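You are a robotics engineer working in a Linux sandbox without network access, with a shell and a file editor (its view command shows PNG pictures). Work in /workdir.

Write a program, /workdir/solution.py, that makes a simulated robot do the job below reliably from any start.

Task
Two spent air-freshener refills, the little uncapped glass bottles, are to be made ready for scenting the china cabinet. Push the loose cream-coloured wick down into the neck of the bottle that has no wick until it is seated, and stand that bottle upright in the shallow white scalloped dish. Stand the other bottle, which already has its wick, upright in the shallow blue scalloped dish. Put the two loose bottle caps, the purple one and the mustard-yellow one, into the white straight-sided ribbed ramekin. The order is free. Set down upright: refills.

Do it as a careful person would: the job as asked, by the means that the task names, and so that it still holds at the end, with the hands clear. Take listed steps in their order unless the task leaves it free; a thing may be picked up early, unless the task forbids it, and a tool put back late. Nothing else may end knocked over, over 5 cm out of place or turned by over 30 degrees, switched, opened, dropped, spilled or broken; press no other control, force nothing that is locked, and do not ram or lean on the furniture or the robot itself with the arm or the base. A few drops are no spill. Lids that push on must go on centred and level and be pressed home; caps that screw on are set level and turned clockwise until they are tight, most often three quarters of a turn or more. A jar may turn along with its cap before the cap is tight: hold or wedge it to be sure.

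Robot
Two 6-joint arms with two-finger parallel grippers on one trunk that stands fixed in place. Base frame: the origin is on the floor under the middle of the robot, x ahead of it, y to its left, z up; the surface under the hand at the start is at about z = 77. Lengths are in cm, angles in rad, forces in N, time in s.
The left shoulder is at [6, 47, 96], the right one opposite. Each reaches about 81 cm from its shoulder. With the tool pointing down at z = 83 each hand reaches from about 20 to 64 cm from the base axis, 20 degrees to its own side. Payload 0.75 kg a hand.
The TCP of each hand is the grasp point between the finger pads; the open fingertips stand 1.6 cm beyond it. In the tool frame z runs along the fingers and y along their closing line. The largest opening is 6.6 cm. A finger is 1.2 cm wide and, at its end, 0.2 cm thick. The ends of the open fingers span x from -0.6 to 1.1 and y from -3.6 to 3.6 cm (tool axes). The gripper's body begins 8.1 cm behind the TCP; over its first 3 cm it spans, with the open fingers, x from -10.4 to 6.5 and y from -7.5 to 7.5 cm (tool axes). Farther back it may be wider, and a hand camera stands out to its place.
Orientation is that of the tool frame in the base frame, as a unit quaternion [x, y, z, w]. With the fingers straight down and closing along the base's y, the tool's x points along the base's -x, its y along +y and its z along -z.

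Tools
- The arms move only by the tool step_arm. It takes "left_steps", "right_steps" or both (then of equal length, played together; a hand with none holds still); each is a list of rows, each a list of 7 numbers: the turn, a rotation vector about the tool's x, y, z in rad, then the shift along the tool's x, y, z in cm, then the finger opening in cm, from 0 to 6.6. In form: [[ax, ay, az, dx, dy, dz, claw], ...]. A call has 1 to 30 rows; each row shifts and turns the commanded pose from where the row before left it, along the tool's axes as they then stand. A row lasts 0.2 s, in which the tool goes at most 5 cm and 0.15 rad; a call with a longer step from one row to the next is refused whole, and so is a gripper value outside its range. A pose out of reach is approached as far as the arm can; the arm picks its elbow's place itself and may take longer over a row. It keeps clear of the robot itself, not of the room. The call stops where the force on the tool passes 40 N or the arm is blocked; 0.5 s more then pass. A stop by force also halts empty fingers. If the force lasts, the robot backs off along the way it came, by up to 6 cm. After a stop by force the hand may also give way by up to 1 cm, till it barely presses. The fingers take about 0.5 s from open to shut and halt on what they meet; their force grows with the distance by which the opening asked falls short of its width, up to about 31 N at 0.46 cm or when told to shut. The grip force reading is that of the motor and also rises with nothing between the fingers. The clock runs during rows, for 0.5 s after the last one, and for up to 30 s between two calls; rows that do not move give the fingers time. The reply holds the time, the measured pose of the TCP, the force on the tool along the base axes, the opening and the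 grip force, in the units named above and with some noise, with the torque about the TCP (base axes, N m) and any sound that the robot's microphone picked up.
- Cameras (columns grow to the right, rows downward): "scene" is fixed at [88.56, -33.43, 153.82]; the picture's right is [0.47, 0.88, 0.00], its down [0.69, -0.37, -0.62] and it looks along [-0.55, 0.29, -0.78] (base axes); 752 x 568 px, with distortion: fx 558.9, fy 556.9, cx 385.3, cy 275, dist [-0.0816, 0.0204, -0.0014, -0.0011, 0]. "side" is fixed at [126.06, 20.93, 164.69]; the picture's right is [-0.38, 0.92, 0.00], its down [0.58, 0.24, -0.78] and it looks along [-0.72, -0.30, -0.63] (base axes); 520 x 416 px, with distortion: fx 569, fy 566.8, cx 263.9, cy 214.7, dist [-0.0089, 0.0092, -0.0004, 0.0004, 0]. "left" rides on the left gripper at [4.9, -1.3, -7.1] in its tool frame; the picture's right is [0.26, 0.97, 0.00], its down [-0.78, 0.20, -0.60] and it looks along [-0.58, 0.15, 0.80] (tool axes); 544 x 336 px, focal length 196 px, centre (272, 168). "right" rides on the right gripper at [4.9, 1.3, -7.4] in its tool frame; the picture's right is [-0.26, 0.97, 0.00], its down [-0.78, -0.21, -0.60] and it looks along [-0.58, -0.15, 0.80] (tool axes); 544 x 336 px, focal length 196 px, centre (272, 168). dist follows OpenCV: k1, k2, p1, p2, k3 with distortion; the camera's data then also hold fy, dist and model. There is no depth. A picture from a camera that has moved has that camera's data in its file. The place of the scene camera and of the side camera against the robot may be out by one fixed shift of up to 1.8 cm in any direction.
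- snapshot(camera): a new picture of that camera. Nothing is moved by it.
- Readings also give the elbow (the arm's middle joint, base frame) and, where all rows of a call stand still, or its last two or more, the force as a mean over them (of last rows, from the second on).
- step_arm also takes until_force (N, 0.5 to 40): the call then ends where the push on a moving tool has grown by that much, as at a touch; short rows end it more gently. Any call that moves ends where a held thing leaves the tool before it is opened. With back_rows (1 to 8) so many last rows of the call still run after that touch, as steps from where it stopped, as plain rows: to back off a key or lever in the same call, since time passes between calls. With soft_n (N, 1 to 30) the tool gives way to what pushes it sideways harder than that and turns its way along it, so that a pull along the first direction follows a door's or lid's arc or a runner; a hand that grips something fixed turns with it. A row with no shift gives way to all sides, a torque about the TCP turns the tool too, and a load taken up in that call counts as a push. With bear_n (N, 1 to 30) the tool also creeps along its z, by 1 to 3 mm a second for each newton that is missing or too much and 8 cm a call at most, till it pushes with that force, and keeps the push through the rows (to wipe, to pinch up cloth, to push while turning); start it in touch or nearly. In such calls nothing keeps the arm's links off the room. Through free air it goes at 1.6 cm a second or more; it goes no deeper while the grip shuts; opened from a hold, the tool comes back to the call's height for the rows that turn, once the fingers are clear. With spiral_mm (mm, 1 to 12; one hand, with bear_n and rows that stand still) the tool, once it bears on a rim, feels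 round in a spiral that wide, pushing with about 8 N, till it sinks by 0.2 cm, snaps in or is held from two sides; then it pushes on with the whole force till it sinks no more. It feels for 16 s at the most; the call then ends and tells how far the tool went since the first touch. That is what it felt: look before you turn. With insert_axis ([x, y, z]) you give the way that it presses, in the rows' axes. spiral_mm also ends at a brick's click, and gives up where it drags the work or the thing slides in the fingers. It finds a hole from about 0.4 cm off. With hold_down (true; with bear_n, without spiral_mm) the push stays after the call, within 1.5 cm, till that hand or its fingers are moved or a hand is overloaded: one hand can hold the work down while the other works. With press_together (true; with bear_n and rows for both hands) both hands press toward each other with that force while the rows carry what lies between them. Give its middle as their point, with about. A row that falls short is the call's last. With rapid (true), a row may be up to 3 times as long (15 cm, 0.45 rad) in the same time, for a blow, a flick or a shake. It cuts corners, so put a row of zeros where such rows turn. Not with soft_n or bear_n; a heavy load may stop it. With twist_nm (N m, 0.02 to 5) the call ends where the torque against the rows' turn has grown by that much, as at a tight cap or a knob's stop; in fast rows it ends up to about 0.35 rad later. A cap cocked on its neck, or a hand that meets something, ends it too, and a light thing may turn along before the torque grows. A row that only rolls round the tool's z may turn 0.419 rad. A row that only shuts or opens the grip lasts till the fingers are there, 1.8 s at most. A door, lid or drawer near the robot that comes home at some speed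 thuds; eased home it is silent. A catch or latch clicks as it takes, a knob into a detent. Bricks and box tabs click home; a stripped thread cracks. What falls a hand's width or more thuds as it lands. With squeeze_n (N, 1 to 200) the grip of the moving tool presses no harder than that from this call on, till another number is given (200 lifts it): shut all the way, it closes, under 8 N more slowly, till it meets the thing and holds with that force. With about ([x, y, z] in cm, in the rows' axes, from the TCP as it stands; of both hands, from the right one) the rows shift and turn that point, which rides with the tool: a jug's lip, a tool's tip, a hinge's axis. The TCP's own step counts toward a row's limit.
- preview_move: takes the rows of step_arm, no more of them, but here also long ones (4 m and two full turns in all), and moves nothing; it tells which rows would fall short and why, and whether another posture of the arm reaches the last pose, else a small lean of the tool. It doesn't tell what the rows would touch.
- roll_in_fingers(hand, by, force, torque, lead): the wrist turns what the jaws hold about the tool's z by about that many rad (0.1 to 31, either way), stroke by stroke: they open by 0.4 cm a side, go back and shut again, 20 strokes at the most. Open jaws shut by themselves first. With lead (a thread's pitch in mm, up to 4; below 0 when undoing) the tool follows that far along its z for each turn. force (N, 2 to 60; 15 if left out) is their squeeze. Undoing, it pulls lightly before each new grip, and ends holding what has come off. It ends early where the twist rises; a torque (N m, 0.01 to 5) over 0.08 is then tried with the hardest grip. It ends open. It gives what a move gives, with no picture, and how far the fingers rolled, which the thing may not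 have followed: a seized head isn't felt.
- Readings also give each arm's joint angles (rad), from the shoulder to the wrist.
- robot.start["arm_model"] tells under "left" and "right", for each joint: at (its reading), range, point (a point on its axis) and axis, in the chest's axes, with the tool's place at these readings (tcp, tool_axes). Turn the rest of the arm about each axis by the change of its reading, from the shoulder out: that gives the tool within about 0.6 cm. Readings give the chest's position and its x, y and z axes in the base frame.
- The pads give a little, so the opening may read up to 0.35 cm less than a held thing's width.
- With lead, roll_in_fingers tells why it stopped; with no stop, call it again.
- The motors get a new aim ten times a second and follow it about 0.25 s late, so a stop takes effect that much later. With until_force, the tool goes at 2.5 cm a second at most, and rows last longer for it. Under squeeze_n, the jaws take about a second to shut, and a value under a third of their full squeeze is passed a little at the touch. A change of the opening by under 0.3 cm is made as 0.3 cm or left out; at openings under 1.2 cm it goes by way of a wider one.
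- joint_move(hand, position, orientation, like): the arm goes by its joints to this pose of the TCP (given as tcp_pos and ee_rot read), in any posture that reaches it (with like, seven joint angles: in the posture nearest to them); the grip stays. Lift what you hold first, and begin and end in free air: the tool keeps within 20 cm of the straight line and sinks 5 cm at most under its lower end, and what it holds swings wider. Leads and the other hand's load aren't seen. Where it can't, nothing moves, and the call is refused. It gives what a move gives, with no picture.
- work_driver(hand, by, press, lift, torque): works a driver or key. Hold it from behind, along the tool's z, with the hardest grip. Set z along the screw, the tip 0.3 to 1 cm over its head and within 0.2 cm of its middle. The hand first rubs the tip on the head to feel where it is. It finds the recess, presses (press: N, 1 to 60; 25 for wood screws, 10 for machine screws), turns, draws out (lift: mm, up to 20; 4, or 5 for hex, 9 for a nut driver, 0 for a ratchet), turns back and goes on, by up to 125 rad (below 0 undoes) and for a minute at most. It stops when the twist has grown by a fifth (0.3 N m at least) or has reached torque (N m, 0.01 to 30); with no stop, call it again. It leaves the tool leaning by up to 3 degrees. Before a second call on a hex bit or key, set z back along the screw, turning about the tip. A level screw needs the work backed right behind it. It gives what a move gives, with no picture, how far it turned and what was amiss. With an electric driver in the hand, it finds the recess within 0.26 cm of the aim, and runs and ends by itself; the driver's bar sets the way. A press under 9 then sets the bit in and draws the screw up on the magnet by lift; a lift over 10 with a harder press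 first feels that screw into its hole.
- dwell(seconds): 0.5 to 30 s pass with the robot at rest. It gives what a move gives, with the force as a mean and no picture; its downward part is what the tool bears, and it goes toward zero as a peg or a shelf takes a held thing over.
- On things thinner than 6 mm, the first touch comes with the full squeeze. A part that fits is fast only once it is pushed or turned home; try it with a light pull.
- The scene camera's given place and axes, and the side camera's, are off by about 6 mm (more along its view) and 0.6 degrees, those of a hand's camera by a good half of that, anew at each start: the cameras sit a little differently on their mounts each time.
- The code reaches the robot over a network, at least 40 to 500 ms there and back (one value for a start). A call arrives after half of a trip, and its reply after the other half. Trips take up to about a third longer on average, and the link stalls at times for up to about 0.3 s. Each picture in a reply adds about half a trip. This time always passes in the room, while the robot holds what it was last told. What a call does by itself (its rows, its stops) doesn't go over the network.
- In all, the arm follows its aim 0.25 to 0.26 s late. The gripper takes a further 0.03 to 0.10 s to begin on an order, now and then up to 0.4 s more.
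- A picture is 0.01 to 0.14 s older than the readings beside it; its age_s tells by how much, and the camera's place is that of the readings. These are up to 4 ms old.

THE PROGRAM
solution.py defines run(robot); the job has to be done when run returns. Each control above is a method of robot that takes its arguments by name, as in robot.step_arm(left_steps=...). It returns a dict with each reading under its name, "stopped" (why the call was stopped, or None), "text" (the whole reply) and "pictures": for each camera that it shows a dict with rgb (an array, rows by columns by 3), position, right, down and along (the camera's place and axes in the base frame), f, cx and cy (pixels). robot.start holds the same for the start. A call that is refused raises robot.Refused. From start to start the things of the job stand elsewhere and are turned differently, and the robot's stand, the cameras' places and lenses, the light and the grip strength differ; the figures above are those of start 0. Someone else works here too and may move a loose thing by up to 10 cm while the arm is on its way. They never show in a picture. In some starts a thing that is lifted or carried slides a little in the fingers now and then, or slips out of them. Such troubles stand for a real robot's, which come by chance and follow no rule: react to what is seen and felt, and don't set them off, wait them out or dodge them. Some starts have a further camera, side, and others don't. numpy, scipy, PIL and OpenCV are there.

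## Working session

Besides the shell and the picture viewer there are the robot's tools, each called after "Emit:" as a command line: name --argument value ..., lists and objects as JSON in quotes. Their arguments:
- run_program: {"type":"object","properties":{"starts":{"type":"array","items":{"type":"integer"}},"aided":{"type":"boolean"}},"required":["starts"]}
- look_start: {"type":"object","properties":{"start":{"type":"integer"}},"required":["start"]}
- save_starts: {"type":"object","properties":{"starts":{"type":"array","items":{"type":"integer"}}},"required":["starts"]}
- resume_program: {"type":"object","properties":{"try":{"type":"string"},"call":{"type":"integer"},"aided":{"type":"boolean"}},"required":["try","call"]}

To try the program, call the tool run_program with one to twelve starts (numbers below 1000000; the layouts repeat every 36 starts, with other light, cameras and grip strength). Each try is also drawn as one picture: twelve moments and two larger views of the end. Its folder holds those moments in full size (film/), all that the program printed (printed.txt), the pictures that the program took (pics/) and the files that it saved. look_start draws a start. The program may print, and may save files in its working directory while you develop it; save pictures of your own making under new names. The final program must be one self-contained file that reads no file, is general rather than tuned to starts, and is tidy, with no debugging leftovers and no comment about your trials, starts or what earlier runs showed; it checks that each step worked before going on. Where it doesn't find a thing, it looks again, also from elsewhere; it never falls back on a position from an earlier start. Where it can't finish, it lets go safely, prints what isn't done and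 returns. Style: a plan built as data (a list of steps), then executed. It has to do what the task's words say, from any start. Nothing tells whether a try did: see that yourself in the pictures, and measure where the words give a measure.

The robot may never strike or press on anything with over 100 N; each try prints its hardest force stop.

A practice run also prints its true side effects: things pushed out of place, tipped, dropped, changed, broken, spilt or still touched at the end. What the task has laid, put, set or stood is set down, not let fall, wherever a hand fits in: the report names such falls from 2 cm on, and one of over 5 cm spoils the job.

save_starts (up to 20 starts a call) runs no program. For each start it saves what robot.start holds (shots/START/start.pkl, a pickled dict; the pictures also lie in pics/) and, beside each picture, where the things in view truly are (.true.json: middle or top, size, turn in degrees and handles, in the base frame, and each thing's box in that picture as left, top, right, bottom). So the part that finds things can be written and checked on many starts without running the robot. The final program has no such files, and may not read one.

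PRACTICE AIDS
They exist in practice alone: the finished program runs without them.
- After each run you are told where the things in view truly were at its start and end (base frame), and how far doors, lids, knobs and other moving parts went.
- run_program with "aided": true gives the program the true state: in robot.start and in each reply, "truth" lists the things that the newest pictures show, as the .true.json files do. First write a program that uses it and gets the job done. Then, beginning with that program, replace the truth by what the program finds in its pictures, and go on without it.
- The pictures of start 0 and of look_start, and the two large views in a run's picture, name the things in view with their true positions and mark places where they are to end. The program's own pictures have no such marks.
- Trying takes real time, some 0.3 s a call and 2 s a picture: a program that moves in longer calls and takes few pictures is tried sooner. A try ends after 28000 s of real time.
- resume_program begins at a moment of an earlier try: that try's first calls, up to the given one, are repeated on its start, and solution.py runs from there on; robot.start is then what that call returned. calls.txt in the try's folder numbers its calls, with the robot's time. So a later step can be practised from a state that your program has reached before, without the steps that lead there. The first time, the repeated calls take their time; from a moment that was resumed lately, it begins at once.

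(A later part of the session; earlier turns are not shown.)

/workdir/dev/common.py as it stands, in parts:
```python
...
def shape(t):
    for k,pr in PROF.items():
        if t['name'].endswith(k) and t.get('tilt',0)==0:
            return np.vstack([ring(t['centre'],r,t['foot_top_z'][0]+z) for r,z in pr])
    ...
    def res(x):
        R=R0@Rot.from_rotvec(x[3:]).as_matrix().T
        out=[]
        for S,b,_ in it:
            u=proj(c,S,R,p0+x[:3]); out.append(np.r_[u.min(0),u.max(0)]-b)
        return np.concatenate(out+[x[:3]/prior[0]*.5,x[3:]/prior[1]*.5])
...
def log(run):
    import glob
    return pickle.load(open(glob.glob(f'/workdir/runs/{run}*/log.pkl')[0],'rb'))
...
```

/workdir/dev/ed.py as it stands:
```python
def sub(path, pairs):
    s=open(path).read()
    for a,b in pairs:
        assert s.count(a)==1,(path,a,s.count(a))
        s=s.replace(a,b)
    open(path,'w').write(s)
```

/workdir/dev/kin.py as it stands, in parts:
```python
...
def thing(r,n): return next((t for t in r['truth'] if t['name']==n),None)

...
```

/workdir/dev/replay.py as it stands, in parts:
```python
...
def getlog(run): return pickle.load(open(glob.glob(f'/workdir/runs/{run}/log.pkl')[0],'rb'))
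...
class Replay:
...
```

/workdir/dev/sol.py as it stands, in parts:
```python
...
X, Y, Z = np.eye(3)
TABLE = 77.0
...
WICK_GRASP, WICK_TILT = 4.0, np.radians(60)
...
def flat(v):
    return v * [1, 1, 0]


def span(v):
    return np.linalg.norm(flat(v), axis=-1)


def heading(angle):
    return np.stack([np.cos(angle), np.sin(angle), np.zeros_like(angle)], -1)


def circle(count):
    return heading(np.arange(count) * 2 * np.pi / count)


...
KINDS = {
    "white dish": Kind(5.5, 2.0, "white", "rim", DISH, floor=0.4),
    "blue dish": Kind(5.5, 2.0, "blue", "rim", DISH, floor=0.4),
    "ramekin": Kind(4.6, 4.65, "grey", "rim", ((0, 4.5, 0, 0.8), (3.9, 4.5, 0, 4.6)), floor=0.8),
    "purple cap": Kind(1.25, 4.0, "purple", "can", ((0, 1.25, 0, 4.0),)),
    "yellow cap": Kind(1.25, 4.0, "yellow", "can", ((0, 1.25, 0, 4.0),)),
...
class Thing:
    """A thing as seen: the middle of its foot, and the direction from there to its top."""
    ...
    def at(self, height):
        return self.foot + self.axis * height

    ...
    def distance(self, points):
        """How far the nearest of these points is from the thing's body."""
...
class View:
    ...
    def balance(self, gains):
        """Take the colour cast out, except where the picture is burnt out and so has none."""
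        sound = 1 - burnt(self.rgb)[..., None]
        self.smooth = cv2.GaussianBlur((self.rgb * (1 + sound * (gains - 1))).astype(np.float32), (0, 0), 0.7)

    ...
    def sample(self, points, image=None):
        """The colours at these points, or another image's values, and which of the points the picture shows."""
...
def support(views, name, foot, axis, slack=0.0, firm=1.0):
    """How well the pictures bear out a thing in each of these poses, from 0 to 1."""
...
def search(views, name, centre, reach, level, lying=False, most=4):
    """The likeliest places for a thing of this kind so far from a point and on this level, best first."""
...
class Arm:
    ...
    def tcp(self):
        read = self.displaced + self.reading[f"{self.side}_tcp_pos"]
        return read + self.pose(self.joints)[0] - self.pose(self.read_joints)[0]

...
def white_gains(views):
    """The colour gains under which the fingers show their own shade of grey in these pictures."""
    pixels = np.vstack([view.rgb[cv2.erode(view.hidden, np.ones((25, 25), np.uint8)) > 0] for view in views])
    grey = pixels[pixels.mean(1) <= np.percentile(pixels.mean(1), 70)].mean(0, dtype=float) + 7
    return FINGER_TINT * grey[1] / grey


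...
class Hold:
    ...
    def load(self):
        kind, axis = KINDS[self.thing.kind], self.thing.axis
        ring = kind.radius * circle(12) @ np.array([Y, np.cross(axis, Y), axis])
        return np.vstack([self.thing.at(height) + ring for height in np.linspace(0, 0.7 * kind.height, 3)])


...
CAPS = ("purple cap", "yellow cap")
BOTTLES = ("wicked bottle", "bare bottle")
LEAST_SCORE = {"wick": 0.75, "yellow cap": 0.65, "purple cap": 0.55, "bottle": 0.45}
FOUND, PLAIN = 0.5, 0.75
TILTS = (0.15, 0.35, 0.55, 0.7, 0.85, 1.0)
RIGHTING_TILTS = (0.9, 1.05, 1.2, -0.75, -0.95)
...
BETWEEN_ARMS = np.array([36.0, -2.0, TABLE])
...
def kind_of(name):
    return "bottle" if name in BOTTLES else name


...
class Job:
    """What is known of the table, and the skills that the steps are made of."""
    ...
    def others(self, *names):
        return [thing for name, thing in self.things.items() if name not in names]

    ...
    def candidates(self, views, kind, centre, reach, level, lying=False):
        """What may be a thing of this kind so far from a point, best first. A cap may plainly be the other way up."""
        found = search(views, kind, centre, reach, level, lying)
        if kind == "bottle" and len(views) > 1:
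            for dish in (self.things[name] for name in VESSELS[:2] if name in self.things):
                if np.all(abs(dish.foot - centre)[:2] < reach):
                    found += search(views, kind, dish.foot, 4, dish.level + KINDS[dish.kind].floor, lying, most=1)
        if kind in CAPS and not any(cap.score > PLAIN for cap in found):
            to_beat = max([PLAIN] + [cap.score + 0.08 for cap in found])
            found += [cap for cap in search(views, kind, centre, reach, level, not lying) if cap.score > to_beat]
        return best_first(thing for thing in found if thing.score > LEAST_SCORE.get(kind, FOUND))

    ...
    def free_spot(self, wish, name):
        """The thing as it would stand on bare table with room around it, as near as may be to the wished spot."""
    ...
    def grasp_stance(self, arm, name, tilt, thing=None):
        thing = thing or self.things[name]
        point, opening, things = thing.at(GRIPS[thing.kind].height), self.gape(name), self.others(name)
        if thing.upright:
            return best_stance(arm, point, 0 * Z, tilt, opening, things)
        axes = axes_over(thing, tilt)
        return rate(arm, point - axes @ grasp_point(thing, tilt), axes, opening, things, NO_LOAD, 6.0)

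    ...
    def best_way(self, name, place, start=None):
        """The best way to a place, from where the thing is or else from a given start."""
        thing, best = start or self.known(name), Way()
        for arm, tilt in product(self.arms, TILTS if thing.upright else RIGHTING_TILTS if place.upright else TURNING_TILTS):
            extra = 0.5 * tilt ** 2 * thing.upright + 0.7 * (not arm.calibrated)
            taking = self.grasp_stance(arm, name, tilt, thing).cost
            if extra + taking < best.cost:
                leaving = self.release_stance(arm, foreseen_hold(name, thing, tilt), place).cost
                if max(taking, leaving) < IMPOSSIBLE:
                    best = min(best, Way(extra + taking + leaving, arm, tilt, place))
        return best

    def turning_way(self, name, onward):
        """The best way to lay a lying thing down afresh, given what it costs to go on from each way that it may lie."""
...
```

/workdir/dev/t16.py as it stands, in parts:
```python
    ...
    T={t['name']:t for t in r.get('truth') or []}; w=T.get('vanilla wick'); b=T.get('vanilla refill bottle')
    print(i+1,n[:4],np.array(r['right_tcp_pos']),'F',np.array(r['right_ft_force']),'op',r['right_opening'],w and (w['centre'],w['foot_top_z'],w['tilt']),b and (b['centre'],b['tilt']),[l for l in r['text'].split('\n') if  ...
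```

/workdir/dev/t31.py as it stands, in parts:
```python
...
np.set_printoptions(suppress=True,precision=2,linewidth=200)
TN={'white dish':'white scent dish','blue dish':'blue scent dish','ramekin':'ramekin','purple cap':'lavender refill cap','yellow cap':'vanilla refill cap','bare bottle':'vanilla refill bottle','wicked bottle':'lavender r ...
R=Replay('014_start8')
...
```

View /workdir/view/c.png

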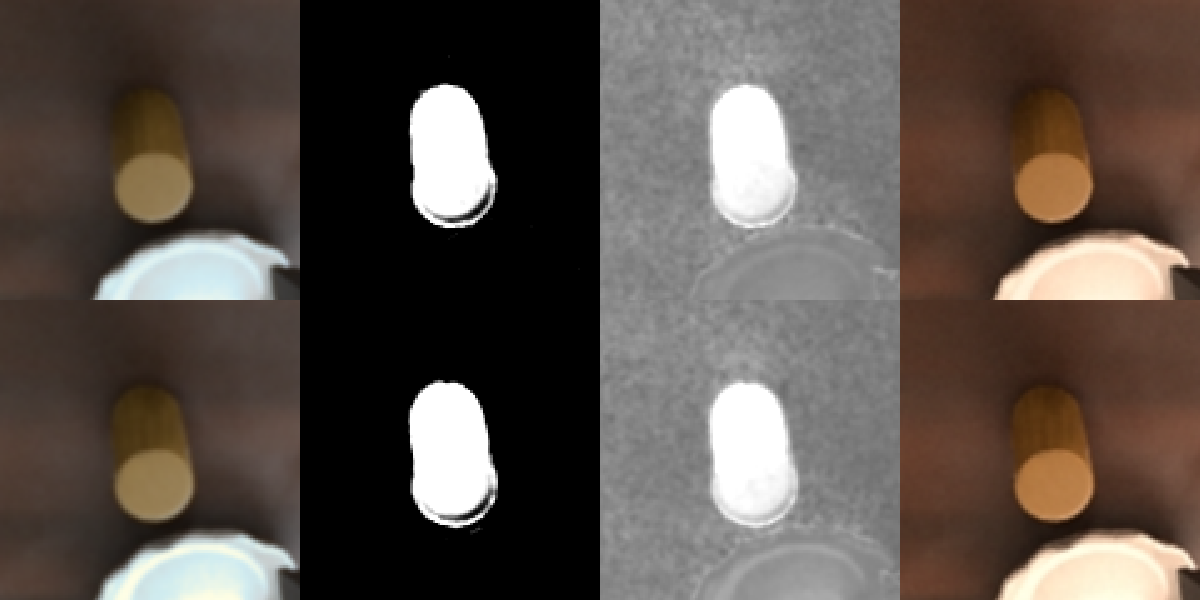

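```bash
cd /workdir/dev; cat t29.py; sed -i 's/cap.score + 0.08 for cap/cap.score + 0.15 for cap/' p4_job.py; cat p1_vision.py p2_arm.py p3_plan.py p4_job.py > sol.py
python t29.py 036_start123 036_start186 036_start131 036_start117 036_start183 036_start194 036_start102 >/dev/null 2>&1
cat > t52.py <<'EOF'
"""dish colours: each dish scored as either kind, over the tour and in single views"""
from sol import *
import pickle,glob,sys
np.set_printoptions(suppress=True,precision=2,linewidth=200)
for f in sorted(glob.glob('/tmp/tour_*.pkl')):
    V,T=pickle.load(open(f,'rb')); g=white_gains(V); [v.balance(g) for v in V]; out=[]
    for n,k in (('blue scent dish','blue dish'),('white scent dish','white dish')):
        c=np.array(T[n]['centre'])-Z
        t=max((x for kk in('blue dish','white dish') for x in search(V,kk,c,3,TABLE,most=1)),key=lambda x:x.score)
        for kk in('blue dish','white dish'):
            s=[support([v],kk,t.foot[None],Z[None],0.15,firm=1.5)[0] for v in V if v.sample(t.top+5*circle(8))[1].mean()>0.7]
            out.append('%.2f (%.2f..%.2f)'%(support(V,kk,t.foot[None],Z[None],firm=1.5)[0],min(s,default=9),max(s,default=9)))
    print(f[10:-4],g,'blue as b/w',*out[:2],' white as b/w',*out[2:])
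EOF
python t52.py
```

```text
"""cache the first tours"""
from replay import *
import sol as S, os
for run in sys.argv[1:]:
    if os.path.exists(f'/tmp/tour_{run}.pkl'): continue
    R=Replay(run); a=S.Arm(R,'right'); V=[]
    for i,(n,kw,r) in enumerate(R.log):
        if n=='snapshot':
            R.i=i-1; V.append(a.snap())
            if len(V)==14: break
    a.calibrate(V); job=S.Job(R); d=job.mismatch(V); a.displace(d,V)
    T={t['name']:t for t in R.start.get('truth',[])}
    for n,kw,r in R.log[:i]:
        for t in r.get('truth') or []: T[t['name']]=t
    for v in V: v.grains={}
    pickle.dump((V,T),open(f'/tmp/tour_{run}.pkl','wb')); print(run,d,flush=True)
014_start13 [1.03 1.   0.97] blue as b/w 0.95 (0.99..1.00) 0.00 (0.00..0.00)  white as b/w 0.00 (0.00..0.00) 0.98 (1.00..1.00)
014_start15 [0.96 1.   0.99] blue as b/w 1.00 (1.00..1.00) 0.00 (0.00..0.00)  white as b/w 0.00 (0.00..0.00) 0.84 (0.50..1.00)
014_start16 [1.   1.   0.98] blue as b/w 1.00 (1.00..1.00) 0.00 (0.00..0.00)  white as b/w 0.00 (0.00..0.00) 0.95 (0.59..1.00)
014_start17 [0.99 1.   1.04] blue as b/w 0.98 (0.99..1.00) 0.00 (0.00..0.00)  white as b/w 0.00 (0.00..0.00) 0.78 (0.27..0.99)
014_start18 [0.92 1.   1.05] blue as b/w 1.00 (1.00..1.00) 0.04 (0.00..0.00)  white as b/w 0.00 (0.00..0.00) 0.95 (0.99..1.00)
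014_start8 [0.97 1.   1.06] blue as b/w 0.93 (0.94..0.94) 0.13 (0.00..0.00)  white as b/w 0.00 (0.00..0.00) 0.77 (0.37..1.00)
018_start19 [0.93 1.   1.05] blue as b/w 0.98 (0.99..1.00) 0.00 (0.00..0.00)  white as b/w 0.00 (0.00..0.00) 0.91 (0.56..1.00)
018_start22 [0.89 1.   1.05] blue as b/w 1.00 (1.00..1.00) 0.07 (0.00..0.00)  white as b/w 0.00 (0.00..0.00) 0.94 (0.97..1.00)
018_start26 [1.05 1.   0.93] blue as b/w 0.98 (0.98..1.00) 0.26 (0.00..0.53)  white as b/w 0.00 (0.00..0.00) 0.85 (0.56..1.00)
018_start27 [1.01 1.   0.97] blue as b/w 0.98 (0.95..1.00) 0.07 (0.00..0.41)  white as b/w 0.00 (0.00..0.00) 0.93 (0.38..1.00)
018_start28 [0.94 1.   1.01] blue as b/w 0.99 (0.98..1.00) 0.06 (0.00..0.42)  white as b/w 0.00 (0.00..0.00) 0.94 (0.98..1.00)
019_start21 [0.99 1.   0.97] blue as b/w 0.99 (0.98..1.00) 0.00 (0.00..0.00)  white as b/w 0.00 (0.00..0.00) 0.85 (0.09..1.00)
019_start23 [0.94 1.   1.06] blue as b/w 1.00 (1.00..1.00) 0.00 (0.00..0.00)  white as b/w 0.00 (0.00..0.00) 0.95 (0.97..1.00)
019_start24 [0.93 1.   1.03] blue as b/w 1.00 (1.00..1.00) 0.00 (0.00..0.00)  white as b/w 0.00 (0.00..0.00) 0.88 (0.35..1.00)
019_start29 [0.94 1.   1.03] blue as b/w 0.96 (0.99..1.00) 0.12 (0.00..0.00)  white as b/w 0.00 (0.00..0.00) 0.85 (0.67..1.00)
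019_start30 [0.99 1.   1.01] blue as b/w 0.96 (1.00..1.00) 0.00 (0.00..0.00)  white as b/w 0.00 (0.00..0.00) 0.90 (0.95..1.00)
019_start31 [1.06 1.   0.97] blue as b/w 0.84 (0.86..0.99) 0.17 (0.00..0.30)  white as b/w 0.00 (0.00..0.00) 0.87 (0.25..1.00)
019_start32 [0.93 1.   1.03] blue as b/w 1.00 (1.00..1.00) 0.00 (0.00..0.00)  white as b/w 0.00 (0.00..0.00) 0.69 (0.18..1.00)
019_start34 [1.01 1.   0.99] blue as b/w 1.00 (0.99..1.00) 0.04 (0.00..0.00)  white as b/w 0.00 (0.00..0.00) 0.94 (0.99..1.00)
019_start35 [1.02 1.   0.94] blue as b/w 0.99 (0.98..1.00) 0.02 (0.00..0.00)  white as b/w 0.00 (0.00..0.00) 0.85 (0.22..1.00)
022_start36 [0.96 1.   0.98] blue as b/w 0.98 (0.94..1.00) 0.00 (0.00..0.00)  white as b/w 0.00 (0.00..0.00) 1.00 (0.98..1.00)
022_start37 [0.96 1.   1.06] blue as b/w 0.92 (0.98..1.00) 0.20 (0.00..0.15)  white as b/w 0.00 (0.00..0.00) 0.84 (0.66..1.00)
022_start38 [1.   1.   1.02] blue as b/w 1.00 (1.00..1.00) 0.00 (0.00..0.00)  white as b/w 0.00 (0.00..0.00) 0.92 (0.97..1.00)
022_start39 [0.98 1.   1.04] blue as b/w 0.99 (0.96..1.00) 0.00 (0.00..0.00)  white as b/w 0.00 (0.00..0.00) 0.90 (0.76..1.00)
022_start40 [1.15 1.   0.9 ] blue as b/w 0.95 (1.00..1.00) 0.17 (0.00..0.00)  white as b/w 0.00 (0.00..0.00) 0.91 (0.39..1.00)
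022_start41 [0.97 1.   0.99] blue as b/w 1.00 (0.99..1.00) 0.16 (0.00..0.36)  white as b/w 0.00 (0.00..0.00) 0.82 (0.31..1.00)
022_start42 [0.92 1.   0.99] blue as b/w 1.00 (0.99..0.99) 0.00 (0.00..0.00)  white as b/w 0.00 (0.00..0.00) 0.74 (0.23..0.99)
022_start43 [0.98 1.   1.07] blue as b/w 0.98 (0.84..1.00) 0.00 (0.00..0.00)  white as b/w 0.00 (0.00..0.00) 0.83 (0.00..1.00)
022_start44 [0.93 1.   1.08] blue as b/w 0.99 (0.98..0.98) 0.00 (0.00..0.00)  white as b/w 0.00 (0.00..0.00) 0.73 (0.26..1.00)
022_start45 [1.01 1.   1.03] blue as b/w 0.99 (0.98..0.99) 0.00 (0.00..0.00)  white as b/w 0.00 (0.00..0.00) 0.75 (0.22..0.99)
023_start46 [1.05 1.   0.94] blue as b/w 1.00 (0.99..1.00) 0.04 (0.00..0.00)  white as b/w 0.00 (0.00..0.00) 0.95 (1.00..1.00)
023_start47 [0.99 1.   1.02] blue as b/w 1.00 (1.00..1.00) 0.00 (0.00..0.00)  white as b/w 0.00 (0.00..0.00) 0.79 (0.42..1.00)
023_start48 [1. 1. 1.] blue as b/w 1.00 (1.00..1.00) 0.09 (0.00..0.00)  white as b/w 0.00 (0.00..0.00) 0.84 (0.09..1.00)
023_start49 [1.01 1.   0.98] blue as b/w 0.99 (0.99..0.99) 0.00 (0.00..0.00)  white as b/w 0.00 (0.00..0.00) 0.98 (0.94..1.00)
023_start50 [0.97 1.   0.97] blue as b/w 0.96 (0.99..1.00) 0.10 (0.00..0.00)  white as b/w 0.00 (0.00..0.00) 0.90 (0.55..1.00)
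023_start51 [0.98 1.   1.02] blue as b/w 1.00 (1.00..1.00) 0.00 (0.00..0.00)  white as b/w 0.00 (0.00..0.00) 0.82 (0.36..1.00)
023_start52 [0.94 1.   1.  ] blue as b/w 1.00 (1.00..1.00) 0.00 (0.00..0.00)  white as b/w 0.00 (0.00..0.00) 0.92 (0.41..1.00)
023_start53 [0.92 1.   1.05] blue as b/w 0.79 (0.99..1.00) 0.96 (0.91..0.99)  white as b/w 0.00 (0.00..0.00) 0.75 (0.33..0.95)
023_start54 [0.96 1.   0.98] blue as b/w 1.00 (1.00..1.00) 0.02 (0.00..0.00)  white as b/w 0.00 (0.00..0.00) 0.95 (0.99..1.00)
023_start55 [0.95 1.   1.01] blue as b/w 1.00 (0.99..1.00) 0.00 (0.00..0.00)  white as b/w 0.00 (0.00..0.00) 0.91 (0.53..1.00)
023_start56 [0.93 1.   1.03] blue as b/w 1.00 (0.99..1.00) 0.21 (0.00..0.27)  white as b/w 0.00 (0.00..0.00) 0.95 (0.98..1.00)
023_start57 [0.96 1.   1.01] blue as b/w 0.98 (0.97..1.00) 0.00 (0.00..0.00)  white as b/w 0.00 (0.00..0.00) 0.90 (0.36..1.00)
036_start102 [1. 1. 1.] blue as b/w 1.00 (1.00..1.00) 0.00 (0.00..0.00)  white as b/w 0.00 (0.00..0.00) 0.89 (0.93..1.00)
036_start117 [1.1  1.   0.94] blue as b/w 0.98 (0.97..0.99) 0.00 (0.00..0.00)  white as b/w 0.00 (0.00..0.00) 0.70 (0.08..0.98)
036_start123 [0.82 1.   1.17] blue as b/w 1.00 (1.00..1.00) 0.00 (0.00..0.00)  white as b/w 0.00 (0.00..0.00) 0.74 (0.08..1.00)
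036_start131 [1.   1.   0.97] blue as b/w 0.99 (1.00..1.00) 0.00 (0.00..0.00)  white as b/w 0.00 (0.00..0.00) 0.95 (0.97..1.00)
036_start183 [0.97 1.   1.03] blue as b/w 0.94 (0.91..0.99) 0.08 (0.00..0.34)  white as b/w 0.00 (0.00..0.00) 0.83 (0.61..1.00)
036_start186 [0.98 1.   1.03] blue as b/w 0.99 (0.98..0.98) 0.25 (0.00..0.65)  white as b/w 0.00 (0.00..0.00) 0.76 (0.17..0.98)
036_start194 [1.05 1.   0.96] blue as b/w 0.99 (0.97..1.00) 0.10 (0.00..0.00)  white as b/w 0.00 (0.00..0.00) 0.89 (0.38..1.00)
```

```bash
cd /workdir/dev; cat > t53.py <<'EOF'
"""what was moved by the other person in the logged runs, and how close to other things it ended"""
from replay import *
RAD={'white scent dish':5.5,'blue scent dish':5.5,'ramekin':4.6,'lavender refill cap':1.25,'vanilla refill cap':1.25,'vanilla refill bottle':2.05,'lavender refill bottle':2.05,'vanilla wick':0.35}
import os
n=0
for d in sorted(glob.glob('/workdir/runs/0[123]*/log.pkl')):
    run=d.split('/')[-2]
    if run[:3] not in('014','018','019','022','023','036'): continue
    try: s,log=getlog(run)
    except Exception: continue
    n+=1; T={t['name']:t for t in s.get('truth',[])}; last={}
    for i,(c,kw,r) in enumerate(log):
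        if isinstance(r,str): continue
        for t in r.get('truth') or []:
            o=T.get(t['name']); T[t['name']]=t
            if o and t['name'] in RAD and c!='snapshot' and min(r['left_opening'],r['right_opening'])>2.8:
                dd=np.subtract(t['centre'],o['centre'])
                held=any(np.linalg.norm(np.subtract(r[h+'_tcp_pos'],t['centre']))<5.5 for h in('left','right'))
                if np.hypot(*dd[:2])>1.5 and abs(dd[2])<0.15 and not held:
                    gap=min((np.hypot(*np.subtract(t['centre'],u['centre'])[:2])-RAD[k]-RAD[t['name']],k) for k,u in T.items() if k in RAD and k!=t['name'])
                    print(run,i,t['name'],dd,t['centre'],'yaw',o.get('turn'),t.get('turn'),'gap %.1f %s'%gap)
print(n)
EOF
python t53.py
```

```text
014_start13 186 vanilla refill cap [-2.9 -8.3  0. ] [32.2, -11.5, 79.0] yaw None None gap 9.3 vanilla wick
014_start17 53 lavender refill cap [ 0.1 -5.9  0. ] [29.3, -25.2, 79.0] yaw None None gap 9.4 vanilla wick
014_start18 95 vanilla refill cap [5.4 4.3 0. ] [70.2, -17.4, 79.0] yaw None None gap 13.4 white scent dish
018_start19 97 vanilla refill cap [-0.8 -2.9  0. ] [54.1, -36.3, 79.0] yaw None None gap 8.7 white scent dish
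018_start19 98 vanilla refill cap [-0.8 -3.1  0. ] [53.3, -39.4, 79.0] yaw None None gap 11.4 white scent dish
018_start21 53 lavender refill cap [-2.1 -5.5  0. ] [29.5, -26.5, 79.0] yaw None None gap 9.9 vanilla wick
018_start22 181 vanilla refill bottle [-7.3  0.5  0. ] [30.1, -36.1, 80.0] yaw None None gap 16.0 vanilla wick
018_start24 102 lavender refill cap [4.4 2.9 0. ] [47.6, -8.4, 79.0] yaw None None gap 3.3 lavender refill bottle
018_start27 141 lavender refill cap [2.9 4.2 0.1] [41.3, 1.4, 79.1] yaw None None gap 2.1 blue scent dish
019_start23 102 lavender refill cap [ 4.5 -2.4  0. ] [35.4, -22.9, 79.0] yaw None None gap 3.0 vanilla wick
019_start29 146 vanilla refill cap [2.9 4.7 0. ] [51.3, -29.6, 79.0] yaw None None gap 7.5 white scent dish
022_start38 146 vanilla refill cap [-1.5 -6.8  0. ] [65.3, -31.5, 79.0] yaw None None gap 15.0 white scent dish
036_start102 53 lavender refill cap [3.6 4.8 0. ] [29.9, -12.7, 79.0] yaw None None gap 5.0 blue scent dish
036_start102 54 lavender refill cap [2.1 3.  0. ] [32.0, -9.7, 79.0] yaw None None gap 2.0 blue scent dish
036_start123 241 vanilla refill cap [ 2.3 -4.8  0. ] [35.5, -9.1, 79.0] yaw None None gap 8.5 blue scent dish
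036_start123 242 vanilla refill cap [ 1.7 -3.4  0. ] [37.2, -12.5, 79.0] yaw None None gap 8.5 vanilla wick
036_start183 102 lavender refill cap [3.5 4.4 0. ] [26.0, -6.8, 79.0] yaw None None gap 9.9 blue scent dish
036_start183 103 lavender refill cap [2.6 3.4 0. ] [28.6, -3.4, 79.0] yaw None None gap 6.5 blue scent dish
036_start52 53 lavender refill cap [ 5.3 -8.2  0. ] [34.5, -22.2, 79.0] yaw None None gap 3.4 vanilla wick
55
```

```bash
cd /workdir/dev; cat > t54.py <<'EOF'
"""can the planner cope when a thing has been moved?"""
import sol as S
from sol import *
from replay import Replay
import json,glob,sys,time
np.set_printoptions(suppress=True,precision=1,linewidth=200)
TN={'white dish':'white scent dish','blue dish':'blue scent dish','ramekin':'ramekin','purple cap':'lavender refill cap','yellow cap':'vanilla refill cap','bare bottle':'vanilla refill bottle','wicked bottle':'lavender refill bottle','wick':'vanilla wick'}
R=Replay('014_start8'); S.colour_share=lambda v,c,p: np.ones(p.shape[:-2])
rng=np.random.default_rng(int(sys.argv[1])); res={}
for n in range(100+int(sys.argv[1]),136,2):
    T={}
    for f in glob.glob(f'/workdir/shots/{n}/pics/*.true.json'):
        d=json.load(open(f)); d=d if isinstance(d,list) else d.get('things',d)
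        for t in d: T[t['name']]=t
    def fresh():
        job=Job(R)
        for a in job.arms: a.calibrated=True
        for k,v in TN.items():
            c=np.array(T[v].get('centre') or T[v]['middle'],float)
            job.things[k]=Thing('wick',flat(c)-4*Y+Z*77.35,Y*1.0) if k=='wick' else Thing(kind_of(k),flat(c)+Z*77,Z,proud=2.4*(k=='wicked bottle'))
        return job
    clutter=[(np.array(t.get('centre'),float),max(t['size'][:2])/2) for k,t in T.items() if k not in TN.values() and 'wick' not in k and t.get('centre') and t.get('size') and t['centre'][2]>77 and t['centre'][2]<90]
    def put(job,name,vessel):
        w=job.best_way(name,vessel).cost
        if w>4:
            spot=job.free_spot(BETWEEN_ARMS,name)
            if span(spot.foot-job.things[name].foot)>8: w=min(w,2+max(job.best_way(name,spot).cost,job.best_way(name,vessel,spot).cost))
        return w
    for moved,name,vessel in(('purple cap',)*2+('ramekin',),('yellow cap',)*2+('ramekin',),('wicked bottle',)*2+('blue dish',),('bare bottle',)*2+('white dish',),('wick','wick',None),('ramekin','purple cap','ramekin'),('blue dish','wicked bottle','blue dish'),('white dish','bare bottle','white dish')):
        for rep in range(3):
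            job=fresh()
            if name not in CAPS:
                for c in CAPS: del job.things[c]
            if name in('wick','bare bottle'): job.things['wicked bottle'].foot=job.things['blue dish'].foot+0.4*Z
            if name=='bare bottle': del job.things['wick']; job.things[name].proud=2.4
            for _ in range(200):
                t=job.things[moved]; t=replace(t,foot=t.foot+rng.uniform(5,10)*heading(rng.uniform(0,6.3)))
                pts=np.array([t.at(h) for h in np.linspace(0,KINDS[t.kind].height,5)]); pts[:,2]=78
                r=KINDS[t.kind].radius
                if min(o.distance(pts) for o in job.others(moved))>r+2 and all(span(pts-c).min()>r+s+1 for c,s in clutter) and pts[:,0].min()>20+r: break
            else: continue
            job.things[moved]=t
            cost=min(job.grasp_stance(a,'wick',WICK_TILT).cost for a in job.arms) if name=='wick' else put(job,name,vessel)
            res.setdefault(moved,[]).append(cost)
            if cost>8: print(n,moved,t.middle,'%.1f'%cost,flush=True)
for k,v in res.items(): v=np.array(v); print(k,len(v),'>4',(v>4).sum(),'>8',(v>8).sum(),'impossible',(v>15).sum())
EOF
python - <<'EOF'
import json;d=json.load(open('/workdir/shots/100/pics/000_scene.true.json'));print(type(d), str(d)[:500])
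EOF
(timeout 560 python t54.py 0 > /tmp/r0.txt 2>&1 & timeout 560 python t54.py 1 > /tmp/r1.txt 2>&1; wait); cat /tmp/r0.txt /tmp/r1.txt
```

```text
<class 'dict'> {'time_s': 0.0, 'things': [{'name': 'vanilla refill bottle', 'centre': [44.4, -25.4, 80.0], 'size': [4.2, 4.1, 6.1], 'yaw': 30.0, 'tilt': 0, 'foot_top_z': [77.0, 83.1], 'box': [286, 314, 317, 357]}, {'name': 'white scent dish', 'centre': [57.1, -14.0, 78.0], 'size': [10.8, 10.8, 2.1], 'yaw': -160.0, 'tilt': 0, 'foot_top_z': [77.0, 79.1], 'box': [367, 351, 448, 417]}, {'name': 'lavender refill bottle', 'centre': [46.0, -14.0, 80.0], 'size': [4.2, 4.1, 6.1], 'yaw': 180.0, 'tilt': 0, 'foot_top_z': 
102 wick [ 27.9 -17.2  77.3] 17.1
106 wick [ 30.  -11.9  77.3] 19.4
106 wick [ 35.4 -11.1  77.3] 19.1
116 white dish [ 74.4 -16.7  78. ] inf
122 wick [ 35.6 -13.5  77.3] 13.1
124 yellow cap [ 78.3 -23.2  79. ] inf
132 white dish [ 70.2 -10.1  78. ] inf
purple cap 54 >4 3 >8 0 impossible 0
yellow cap 54 >4 20 >8 1 impossible 1
wicked bottle 54 >4 0 >8 0 impossible 0
bare bottle 54 >4 0 >8 0 impossible 0
wick 54 >4 4 >8 4 impossible 3
ramekin 54 >4 7 >8 0 impossible 0
blue dish 54 >4 0 >8 0 impossible 0
white dish 54 >4 2 >8 2 impossible 2
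105 wick [ 36.2 -12.9  77.3] 16.4
109 wick [ 29.4 -12.6  77.3] 15.6
113 bare bottle [ 23.8 -35.6  80. ] inf
113 bare bottle [ 25.1 -39.2  80. ] inf
113 wick [ 38.2 -13.6  77.3] 13.7
117 white dish [ 79.3 -23.3  78. ] inf
117 white dish [ 79.3 -19.5  78. ] inf
119 wick [ 51.3 -18.2  77.3] inf
119 white dish [ 77.5 -28.9  78. ] inf
123 wick [ 49.1 -15.7  77.3] inf
123 wick [ 49.6 -15.4  77.3] inf
123 white dish [ 80.1 -26.3  78. ] inf
125 wick [ 34.  -19.2  77.3] 17.1
125 white dish [ 78.6 -11.6  78. ] inf
129 wick [ 43.  -26.1  77.3] 19.7
135 yellow cap [ 76.1 -21.5  79. ] inf
135 wick [ 49.4 -12.5  77.3] inf
135 white dish [64.6 -2.  78. ] inf
purple cap 54 >4 1 >8 0 impossible 0
yellow cap 54 >4 16 >8 1 impossible 1
wicked bottle 54 >4 0 >8 0 impossible 0
bare bottle 54 >4 13 >8 2 impossible 2
wick 54 >4 9 >8 9 impossible 8
ramekin 54 >4 6 >8 0 impossible 0
blue dish 54 >4 0 >8 0 impossible 0
white dish 54 >4 8 >8 6 impossible 6
```

```bash
cd /workdir/dev; cat > t55.py <<'EOF'
"""map of where a bottle or cap can be taken"""
import sol as S
from sol import *
from replay import Replay
import sys
R=Replay('014_start8'); job=Job(R)
name=sys.argv[1].replace('_',' ')
print('      '+''.join('%4d'%y for y in range(24,-57,-4)))
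for x in range(80,17,-3):
    row=''
    for y in range(24,-57,-4):
        job.things={name:Thing(kind_of(name),np.array([x,y,77.]),Z)}
        c=min(job.grasp_stance(a,name,t).cost for a in job.arms for t in (TILTS if len(sys.argv)<3 else TILTS+(-0.15,)))
        row+='%4s'%('.' if c>15 else '%.0f'%c)
    print('%4d  '%x+row)
EOF
(python t55.py bare_bottle > /tmp/r0.txt & python t55.py bare_bottle 1 > /tmp/r1.txt; wait); cat /tmp/r0.txt; tail -6 /tmp/r1.txt
```

```text
        24  20  16  12   8   4   0  -4  -8 -12 -16 -20 -24 -28 -32 -36 -40 -44 -48 -52 -56
  80     .   .   .   .   .   .   .   .   .   .   .   .   .   .   .   .   .   .   .   .   .
  77     .   .   .   .   .   .   .   .   .   .   .   .   .   .   2   1   1   1   1   1   1
  74     1   .   .   .   .   .   .   .   .   .   .   .   1   1   1   1   0   0   0   0   1
  71     1   1   1   .   .   .   .   .   .   .   1   1   1   0   0   0   0   0   0   0   0
  68     0   0   1   1   .   .   .   .   .   1   1   0   0   0   0   0   0   0   0   0   0
  65     0   0   0   1   1   2   .   2   1   1   0   0   0   0   0   0   0   0   0   0   0
  62     0   0   0   0   0   1   .   1   0   0   0   0   0   0   0   0   0   0   0   0   0
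  59     0   0   0   0   0   0   1   0   0   0   0   0   0   0   0   0   0   0   0   0   0
  56     0   0   0   0   0   0   1   0   0   0   0   0   0   0   0   0   0   0   0   0   0
  53     0   0   0   0   0   0   0   0   0   0   0   0   0   0   0   0   0   0   0   0   0
  50     0   0   0   0   0   0   0   0   0   0   0   0   0   0   0   0   0   0   0   0   0
  47     0   0   0   0   0   0   0   0   0   0   0   0   0   0   0   0   0   0   0   0   0
  44     0   0   0   0   0   0   0   0   0   0   0   0   0   0   0   0   0   0   0   0   0
  41     0   0   0   0   0   0   0   0   0   0   0   0   0   0   0   0   0   0   0   0   0
  38     0   0   0   0   0   0   0   0   0   0   0   0   0   0   0   0   0   0   0   0   0
  35     0   0   0   0   0   0   0   0   0   0   0   0   0   0   0   0   0   0   0   0   0
  32     0   0   0   0   0   0   0   0   0   0   0   0   0   0   0   0   1   1   1   1   0
  29     0   0   0   0   0   0   0   0   0   0   0   0   0   0   0   1   1   1   1   1   1
  26     0   0   0   0   0   0   0   0   0   0   0   0   0   0   1   1   .   .   .   .   2
  23     1   1   0   0   0   0   0   0   0   0   0   1   1   1   1   .   .   .   .   .   .
  20     .   .   .   .  15  15   .  15  15   .   .   .   .   .   .   .   .   .   .   .   .
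  35     0   0   0   0   0   0   0   0   0   0   0   0   0   0   0   0   0   0   0   0   0
  32     0   0   0   0   0   0   0   0   0   0   0   0   0   0   0   0   0   0   0   0   0
  29     0   0   0   0   0   0   0   0   0   0   0   0   0   0   0   0   0   0   0   0   0
  26     0   0   0   0   0   0   0   0   0   0   0   0   0   0   0   0   0   1   1   0   0
  23     0   0   0   0   0   0   0   0   0   0   0   0   0   0   0   1   .   .   .   .   .
  20     2   2   3   2   2   3   3   3   2   2   3   2   2   2   2   .   .   .   .   .   .
```

```bash
cd /workdir/dev; cat > e2.py <<'EOF'
from ed import sub
sub('p4_job.py',[
('''TILTS = (0.15, 0.35, 0.55, 0.7, 0.85, 1.0)''','''TILTS = (0.15, 0.35, 0.55, 0.7, 0.85, 1.0, -0.15)'''),
('''            extra = 0.5 * tilt ** 2 * thing.upright + 0.7 * (not arm.calibrated)''','''            extra = (0.5 * tilt ** 2 + 4 * (tilt < 0)) * thing.upright + 0.7 * (not arm.calibrated)'''),
])
sub('t54.py',[
("""    for moved,name,vessel in(('purple cap',)*2""","""    for moved,name,vessel in (('wick','wick',None),)*4 or (('purple cap',)*2"""),
("""            res.setdefault""","""            if name=='wick' and cost>8:
                w=job.turning_way('wick',lambda laid:min(job.grasp_stance(a,'wick',WICK_TILT,laid).cost+3*(a.side=='left') for a in job.arms)); print(n,t.middle,'%.1f'%cost,'->','%.1f'%w.cost,w.arm and w.arm.side,w.tilt,flush=True); cost=w.cost
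            res.setdefault"""),
])
EOF
python e2.py; cat p1_vision.py p2_arm.py p3_plan.py p4_job.py > sol.py
(timeout 560 python t54.py 0 > /tmp/r0.txt 2>&1 & timeout 560 python t54.py 1 > /tmp/r1.txt 2>&1; wait); cat /tmp/r0.txt /tmp/r1.txt
```

```text
100 [ 33.2 -17.   77.3] 13.9 -> 0.0 right 1.3
100 [ 33.  -14.6  77.3] 21.0 -> 0.0 right -1.3
100 [ 32.5 -14.6  77.3] 25.7 -> 0.0 right -1.3
102 [ 31.1 -12.9  77.3] 17.2 -> 0.0 right -1.3
102 [ 27.9 -12.5  77.3] 17.1 -> 0.0 right -1.3
102 [ 30.5 -12.9  77.3] 18.0 -> 0.0 right -1.3
102 [ 29.8 -13.2  77.3] 19.1 -> 0.0 right -1.3
106 [ 34.8 -12.6  77.3] 20.4 -> 0.0 right -1.3
110 [ 35.6 -16.2  77.3] 17.6 -> 0.0 right 1.3
110 [ 45.8 -13.   77.3] inf -> 0.0 right 1.6
110 [ 35.7 -11.7  77.3] 16.9 -> 0.0 right -1.3
114 [ 47.8 -15.7  77.3] inf -> 0.0 right 1.6
114 [ 45.7 -13.1  77.3] inf -> 0.0 right 1.6
122 [ 33.1 -12.   77.3] 19.1 -> 0.0 right -1.3
122 [ 34.4 -16.3  77.3] 14.0 -> 0.0 right 1.3
122 [ 30.8 -16.8  77.3] 16.8 -> 0.0 right 1.3
122 [ 47.1 -15.1  77.3] inf -> 0.0 right 1.6
122 [ 35.  -12.5  77.3] 14.7 -> 0.0 right -1.3
124 [ 42.  -10.8  77.3] inf -> 0.0 right 1.6
124 [ 44.5 -12.1  77.3] inf -> 0.0 right 1.6
126 [ 31.8 -14.8  77.3] 16.4 -> 0.0 right -1.3
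126 [ 34.4 -13.3  77.3] 19.1 -> 0.0 right -1.3
126 [ 33.7 -12.6  77.3] 18.9 -> 0.0 right -1.3
126 [ 35.8 -15.1  77.3] 21.1 -> 0.0 right -1.3
132 [ 46.8 -12.   77.3] inf -> 0.0 right 1.6
132 [ 47.5 -14.8  77.3] inf -> 0.0 right 1.6
134 [ 36.7 -12.7  77.3] 16.4 -> 0.0 right -1.3
134 [ 32.9 -13.6  77.3] 16.8 -> 0.0 right -1.3
134 [ 29.3 -14.   77.3] 15.4 -> 0.0 right -1.3
wick 216 >4 0 >8 0 impossible 0
101 [ 26.3 -15.1  77.3] 13.8 -> 0.0 right 1.3
101 [ 32.3 -11.4  77.3] 16.7 -> 0.0 right -1.3
105 [ 37.1 -11.   77.3] 26.0 -> 0.0 right 1.6
105 [ 39.2 -11.7  77.3] 23.2 -> 0.0 right 1.6
105 [ 41.1 -11.4  77.3] 23.0 -> 0.0 right 1.6
109 [ 27.9 -16.8  77.3] 17.9 -> 0.0 right 1.3
109 [ 28.3 -13.6  77.3] 23.7 -> 0.0 right -1.3
109 [ 29.1 -14.7  77.3] 15.3 -> 0.0 right -1.3
113 [ 40.  -20.3  77.3] 13.1 -> 0.0 right 1.3
119 [ 53.6 -18.6  77.3] inf -> 0.0 right 1.6
119 [ 49.3 -16.3  77.3] inf -> 0.0 right 1.6
119 [ 51.8 -18.3  77.3] inf -> 0.0 right 1.6
123 [ 44.  -11.9  77.3] inf -> 0.0 right 1.6
123 [ 47.9 -15.4  77.3] inf -> 0.0 right 1.6
123 [ 53.9 -19.8  77.3] inf -> 0.0 right 1.9
123 [ 50.4 -17.5  77.3] inf -> 0.0 right 1.6
123 [ 51.9 -17.6  77.3] inf -> 0.0 right 1.6
123 [ 43.  -11.   77.3] inf -> 0.0 right 1.6
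125 [ 45.1 -13.7  77.3] 16.5 -> 0.0 right 1.6
125 [ 34.9 -24.3  77.3] 18.3 -> 0.0 right 1.3
125 [ 31.6 -21.1  77.3] 21.3 -> 0.0 right -1.3
125 [ 31.9 -22.   77.3] 26.7 -> 0.0 right -1.3
125 [ 33.1 -19.5  77.3] 18.9 -> 0.0 right -1.3
125 [ 34.1 -24.9  77.3] 16.3 -> 0.0 right 1.3
125 [ 34.2 -25.4  77.3] 14.6 -> 0.0 right 1.3
129 [ 43.7 -11.3  77.3] inf -> 0.0 right 1.6
131 [ 34.1 -16.1  77.3] 19.7 -> 0.0 right -1.3
131 [ 33.4 -17.   77.3] 19.1 -> 0.0 right -1.3
131 [ 34.6 -16.6  77.3] 19.1 -> 0.0 right -1.3
131 [ 33.7 -22.   77.3] 13.7 -> 0.0 right 1.3
133 [ 29.7 -20.   77.3] 16.4 -> 0.0 right -1.3
133 [ 36.6 -20.7  77.3] 18.7 -> 0.0 right -1.3
135 [ 50.2 -12.9  77.3] inf -> 0.0 right 1.9
135 [ 51.  -18.9  77.3] inf -> 0.0 right 1.6
wick 216 >4 0 >8 0 impossible 0
```

```bash
cd /workdir/dev; cat > lint.py <<'EOF'
import ast,re,sys,collections
src=open(sys.argv[1]).read(); tree=ast.parse(src)
words=collections.Counter(re.findall(r'[A-Za-z_]\w*',src))
for node in ast.walk(tree):
    if isinstance(node,(ast.FunctionDef,ast.ClassDef)) and words[node.name]<2 and not node.name.startswith('__'): print('unused def',node.name)
    if isinstance(node,ast.FunctionDef):
        loads={n.id for n in ast.walk(node) if isinstance(n,ast.Name) and isinstance(n.ctx,ast.Load)}
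        stores={n.id for n in ast.walk(node) if isinstance(n,ast.Name) and isinstance(n.ctx,ast.Store)}|{a.arg for a in node.args.args}
        for s in stores-loads-{'_','self'}: print('unused local',node.name,s)
for node in tree.body:
    for n in ast.walk(node) if isinstance(node,ast.Assign) else []:
        if isinstance(n,ast.Name) and isinstance(n.ctx,ast.Store) and words[n.id]<2: print('unused const',n.id)
    if isinstance(node,(ast.Import,ast.ImportFrom)):
        for a in node.names:
            if words[a.asname or a.name]<2: print('unused import',a.name)
for i,l in enumerate(src.split('\n'),1):
    if len(l)>120: print(i,len(l),l.strip()[:200])
EOF
python lint.py sol.py
```

```text
unused def force
unused local is_seated name
unused local is_seated bottle
106 122 return np.max([outer * span(axis) - end * axis[..., 2] for _, outer, *ends in self.rings for end in ends], axis=0)
199 121 return ramp(light, 60, 90) * ramp(warm, 0.24, 0.16) * np.maximum(ramp(cool, -0.02, -0.08), ramp(light, 200, 230))
244 122 self.grains[blur] = cv2.GaussianBlur(np.dstack([doubled.real, doubled.imag]).astype(np.float32), (0, 0), blur)
300 129 """The share of the seen pixels that have this colour. Pale blue burns out to white, so such pixels say little against it."""
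367 124 return np.maximum(edges, 0) * np.sqrt(ramp(share_of(kind.colour, *view.sample(body)), 0.1, 0.6)), seen_in & seen_out
375 131 return replace(best_first(fallen_bottles(views, start[None], thing.level, 1)[0] for start in starts)[0], proud=thing.proud)
391 125 return replace(thing, foot=foot, axis=axis, score=float(support(views, thing.kind, foot[None], axis[None], firm=1.5)[0]))
434 128 found = [replace(thing, score=thing.score + weight * (glass_support(views, thing.foot[None], Z[None], False)[0] - 0.14))
436 124 return best_first(replace(thing, score=thing.score - 0.6 * ramp(abs(thing.level - level), 0.5, 1.5)) for thing in found)
510 123 return 0.8 * glass_support(views, foot, axis, False, slack) + 0.4 * glass_support(views, foot, axis, True, slack) \
521 136 pale = in_batches(lambda plug: abs(stands_out(views, "cream", plug, 1.7 * circle(6))) * colour_share(views, "cream", plug[:, None]),
542 127 starts = product(np.arange(-2.4, 2.5, 0.3), (-0.25, 0, 0.25), np.arange(-1.5, 3.1, 0.3), np.arange(-0.75, 0.8, 0.15), (0,))
586 124 first, second = (chroma(view.sample(view.hand[0] + points @ view.hand[1].T)[0]) for points in (inside, outside))
587 121 total += np.tanh(np.hypot((first[0] - second[0]) / (first[0] + second[0] + 20), first[2] - second[2]) / 0.25)
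622 124 parts = [(1 - wick) * bare, (stripe - wick) * bare, wick * aside * np.ones(3)] + [wick * tint for tint in np.eye(3)]
624 146 shares = np.linalg.lstsq(parts.T @ parts + np.diag([0, 0.3 * np.sum(parts[:, 1] ** 2), 0, 0, 0, 0]), parts.T @ rgb.ravel(), rcond=None)[0]
829 122 """An elbow that is beyond straight bends on the wrong way, unless the wrist is too near its end to allow that."""
940 127 spots, looks = cv2.SIFT_create(contrastThreshold=0.02, enable_precise_upscale=True).detectAndCompute(grey, 1 - view.hidden)
1005 124 wrist = 20 * ramp(abs(q[4]), 0.33, 0.25) + ramp(abs(q[4]), 0.9, 0.3) ** 2 + 2 * max(q[4] < 0, ramp(abs(q[3]), 1.8, 2.3))
1149 122 """Tool axes for holding a lying thing from above at this angle to its axis; below zero, with the hand turned over."""
1240 122 """The shift that squares an arm's first pictures with the things seen before, or else with the table's height."""
1243 124 or [Z * (TABLE - seen.level) for name in VESSELS + CAPS for seen in search(views, name, *WHOLE_TABLE, TABLE)[:1]
1289 121 if moved(name, bottle) < 2 or (bottle.score > FOUND + 0.05 and (bottle.proud or name == "bare bottle"))]
1323 127 self.things[other] = replace(self.things[other], foot=self.things[other].foot + self.things[name].foot - last.foot)
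1344 123 """A picture with the load marked as hiding the view. A bottle that it shows to have slid is taken as it now is."""
1371 123 return replace(self.things[name], foot=spots[np.argmax(np.minimum(room, 6.5) - 0.25 * span(spots - wish))], axis=Z)
1384 124 """The best posture for leaving the held thing at its place. It may lean a little, as it rocks upright by itself."""
1407 124 for arm, tilt in product(self.arms, TILTS if thing.upright else RIGHTING_TILTS if place.upright else TURNING_TILTS):
1443 132 hover = max(thing.top[2] + thing.upright * thing.proud + 2.4, arm.pose(stance.q)[0][2] + 2.7 + KINDS[thing.kind].radius)
1459 124 if name == "wick" and not (arm.lower(arm.shifted(q, -1.5 * Z), 0.3, expected=height) and arm.tcp[2] < height + 0.9):
1468 124 thing = refine([arm.snap()], replace(thing, foot=crossing + axis * dot(thing.foot - crossing, axis), axis=axis))
1537 132 way = min(way, self.turning_way(name, lambda laid: 2 + min(self.best_way(name, spot, laid).cost for spot in spots)))
1663 129 offset = offset - 0.8 * unit(miss) * min(span(miss), 0.8) + (0.07 * heading(2.4 * count) if span(miss) < 0.06 else 0)
1681 135 stance = best_stance(arm, self.things[name].top + Z * WICK_PROUD, PRESS_POINT, WICK_TILT, 0.0, self.others(name), rise=4.0)
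```

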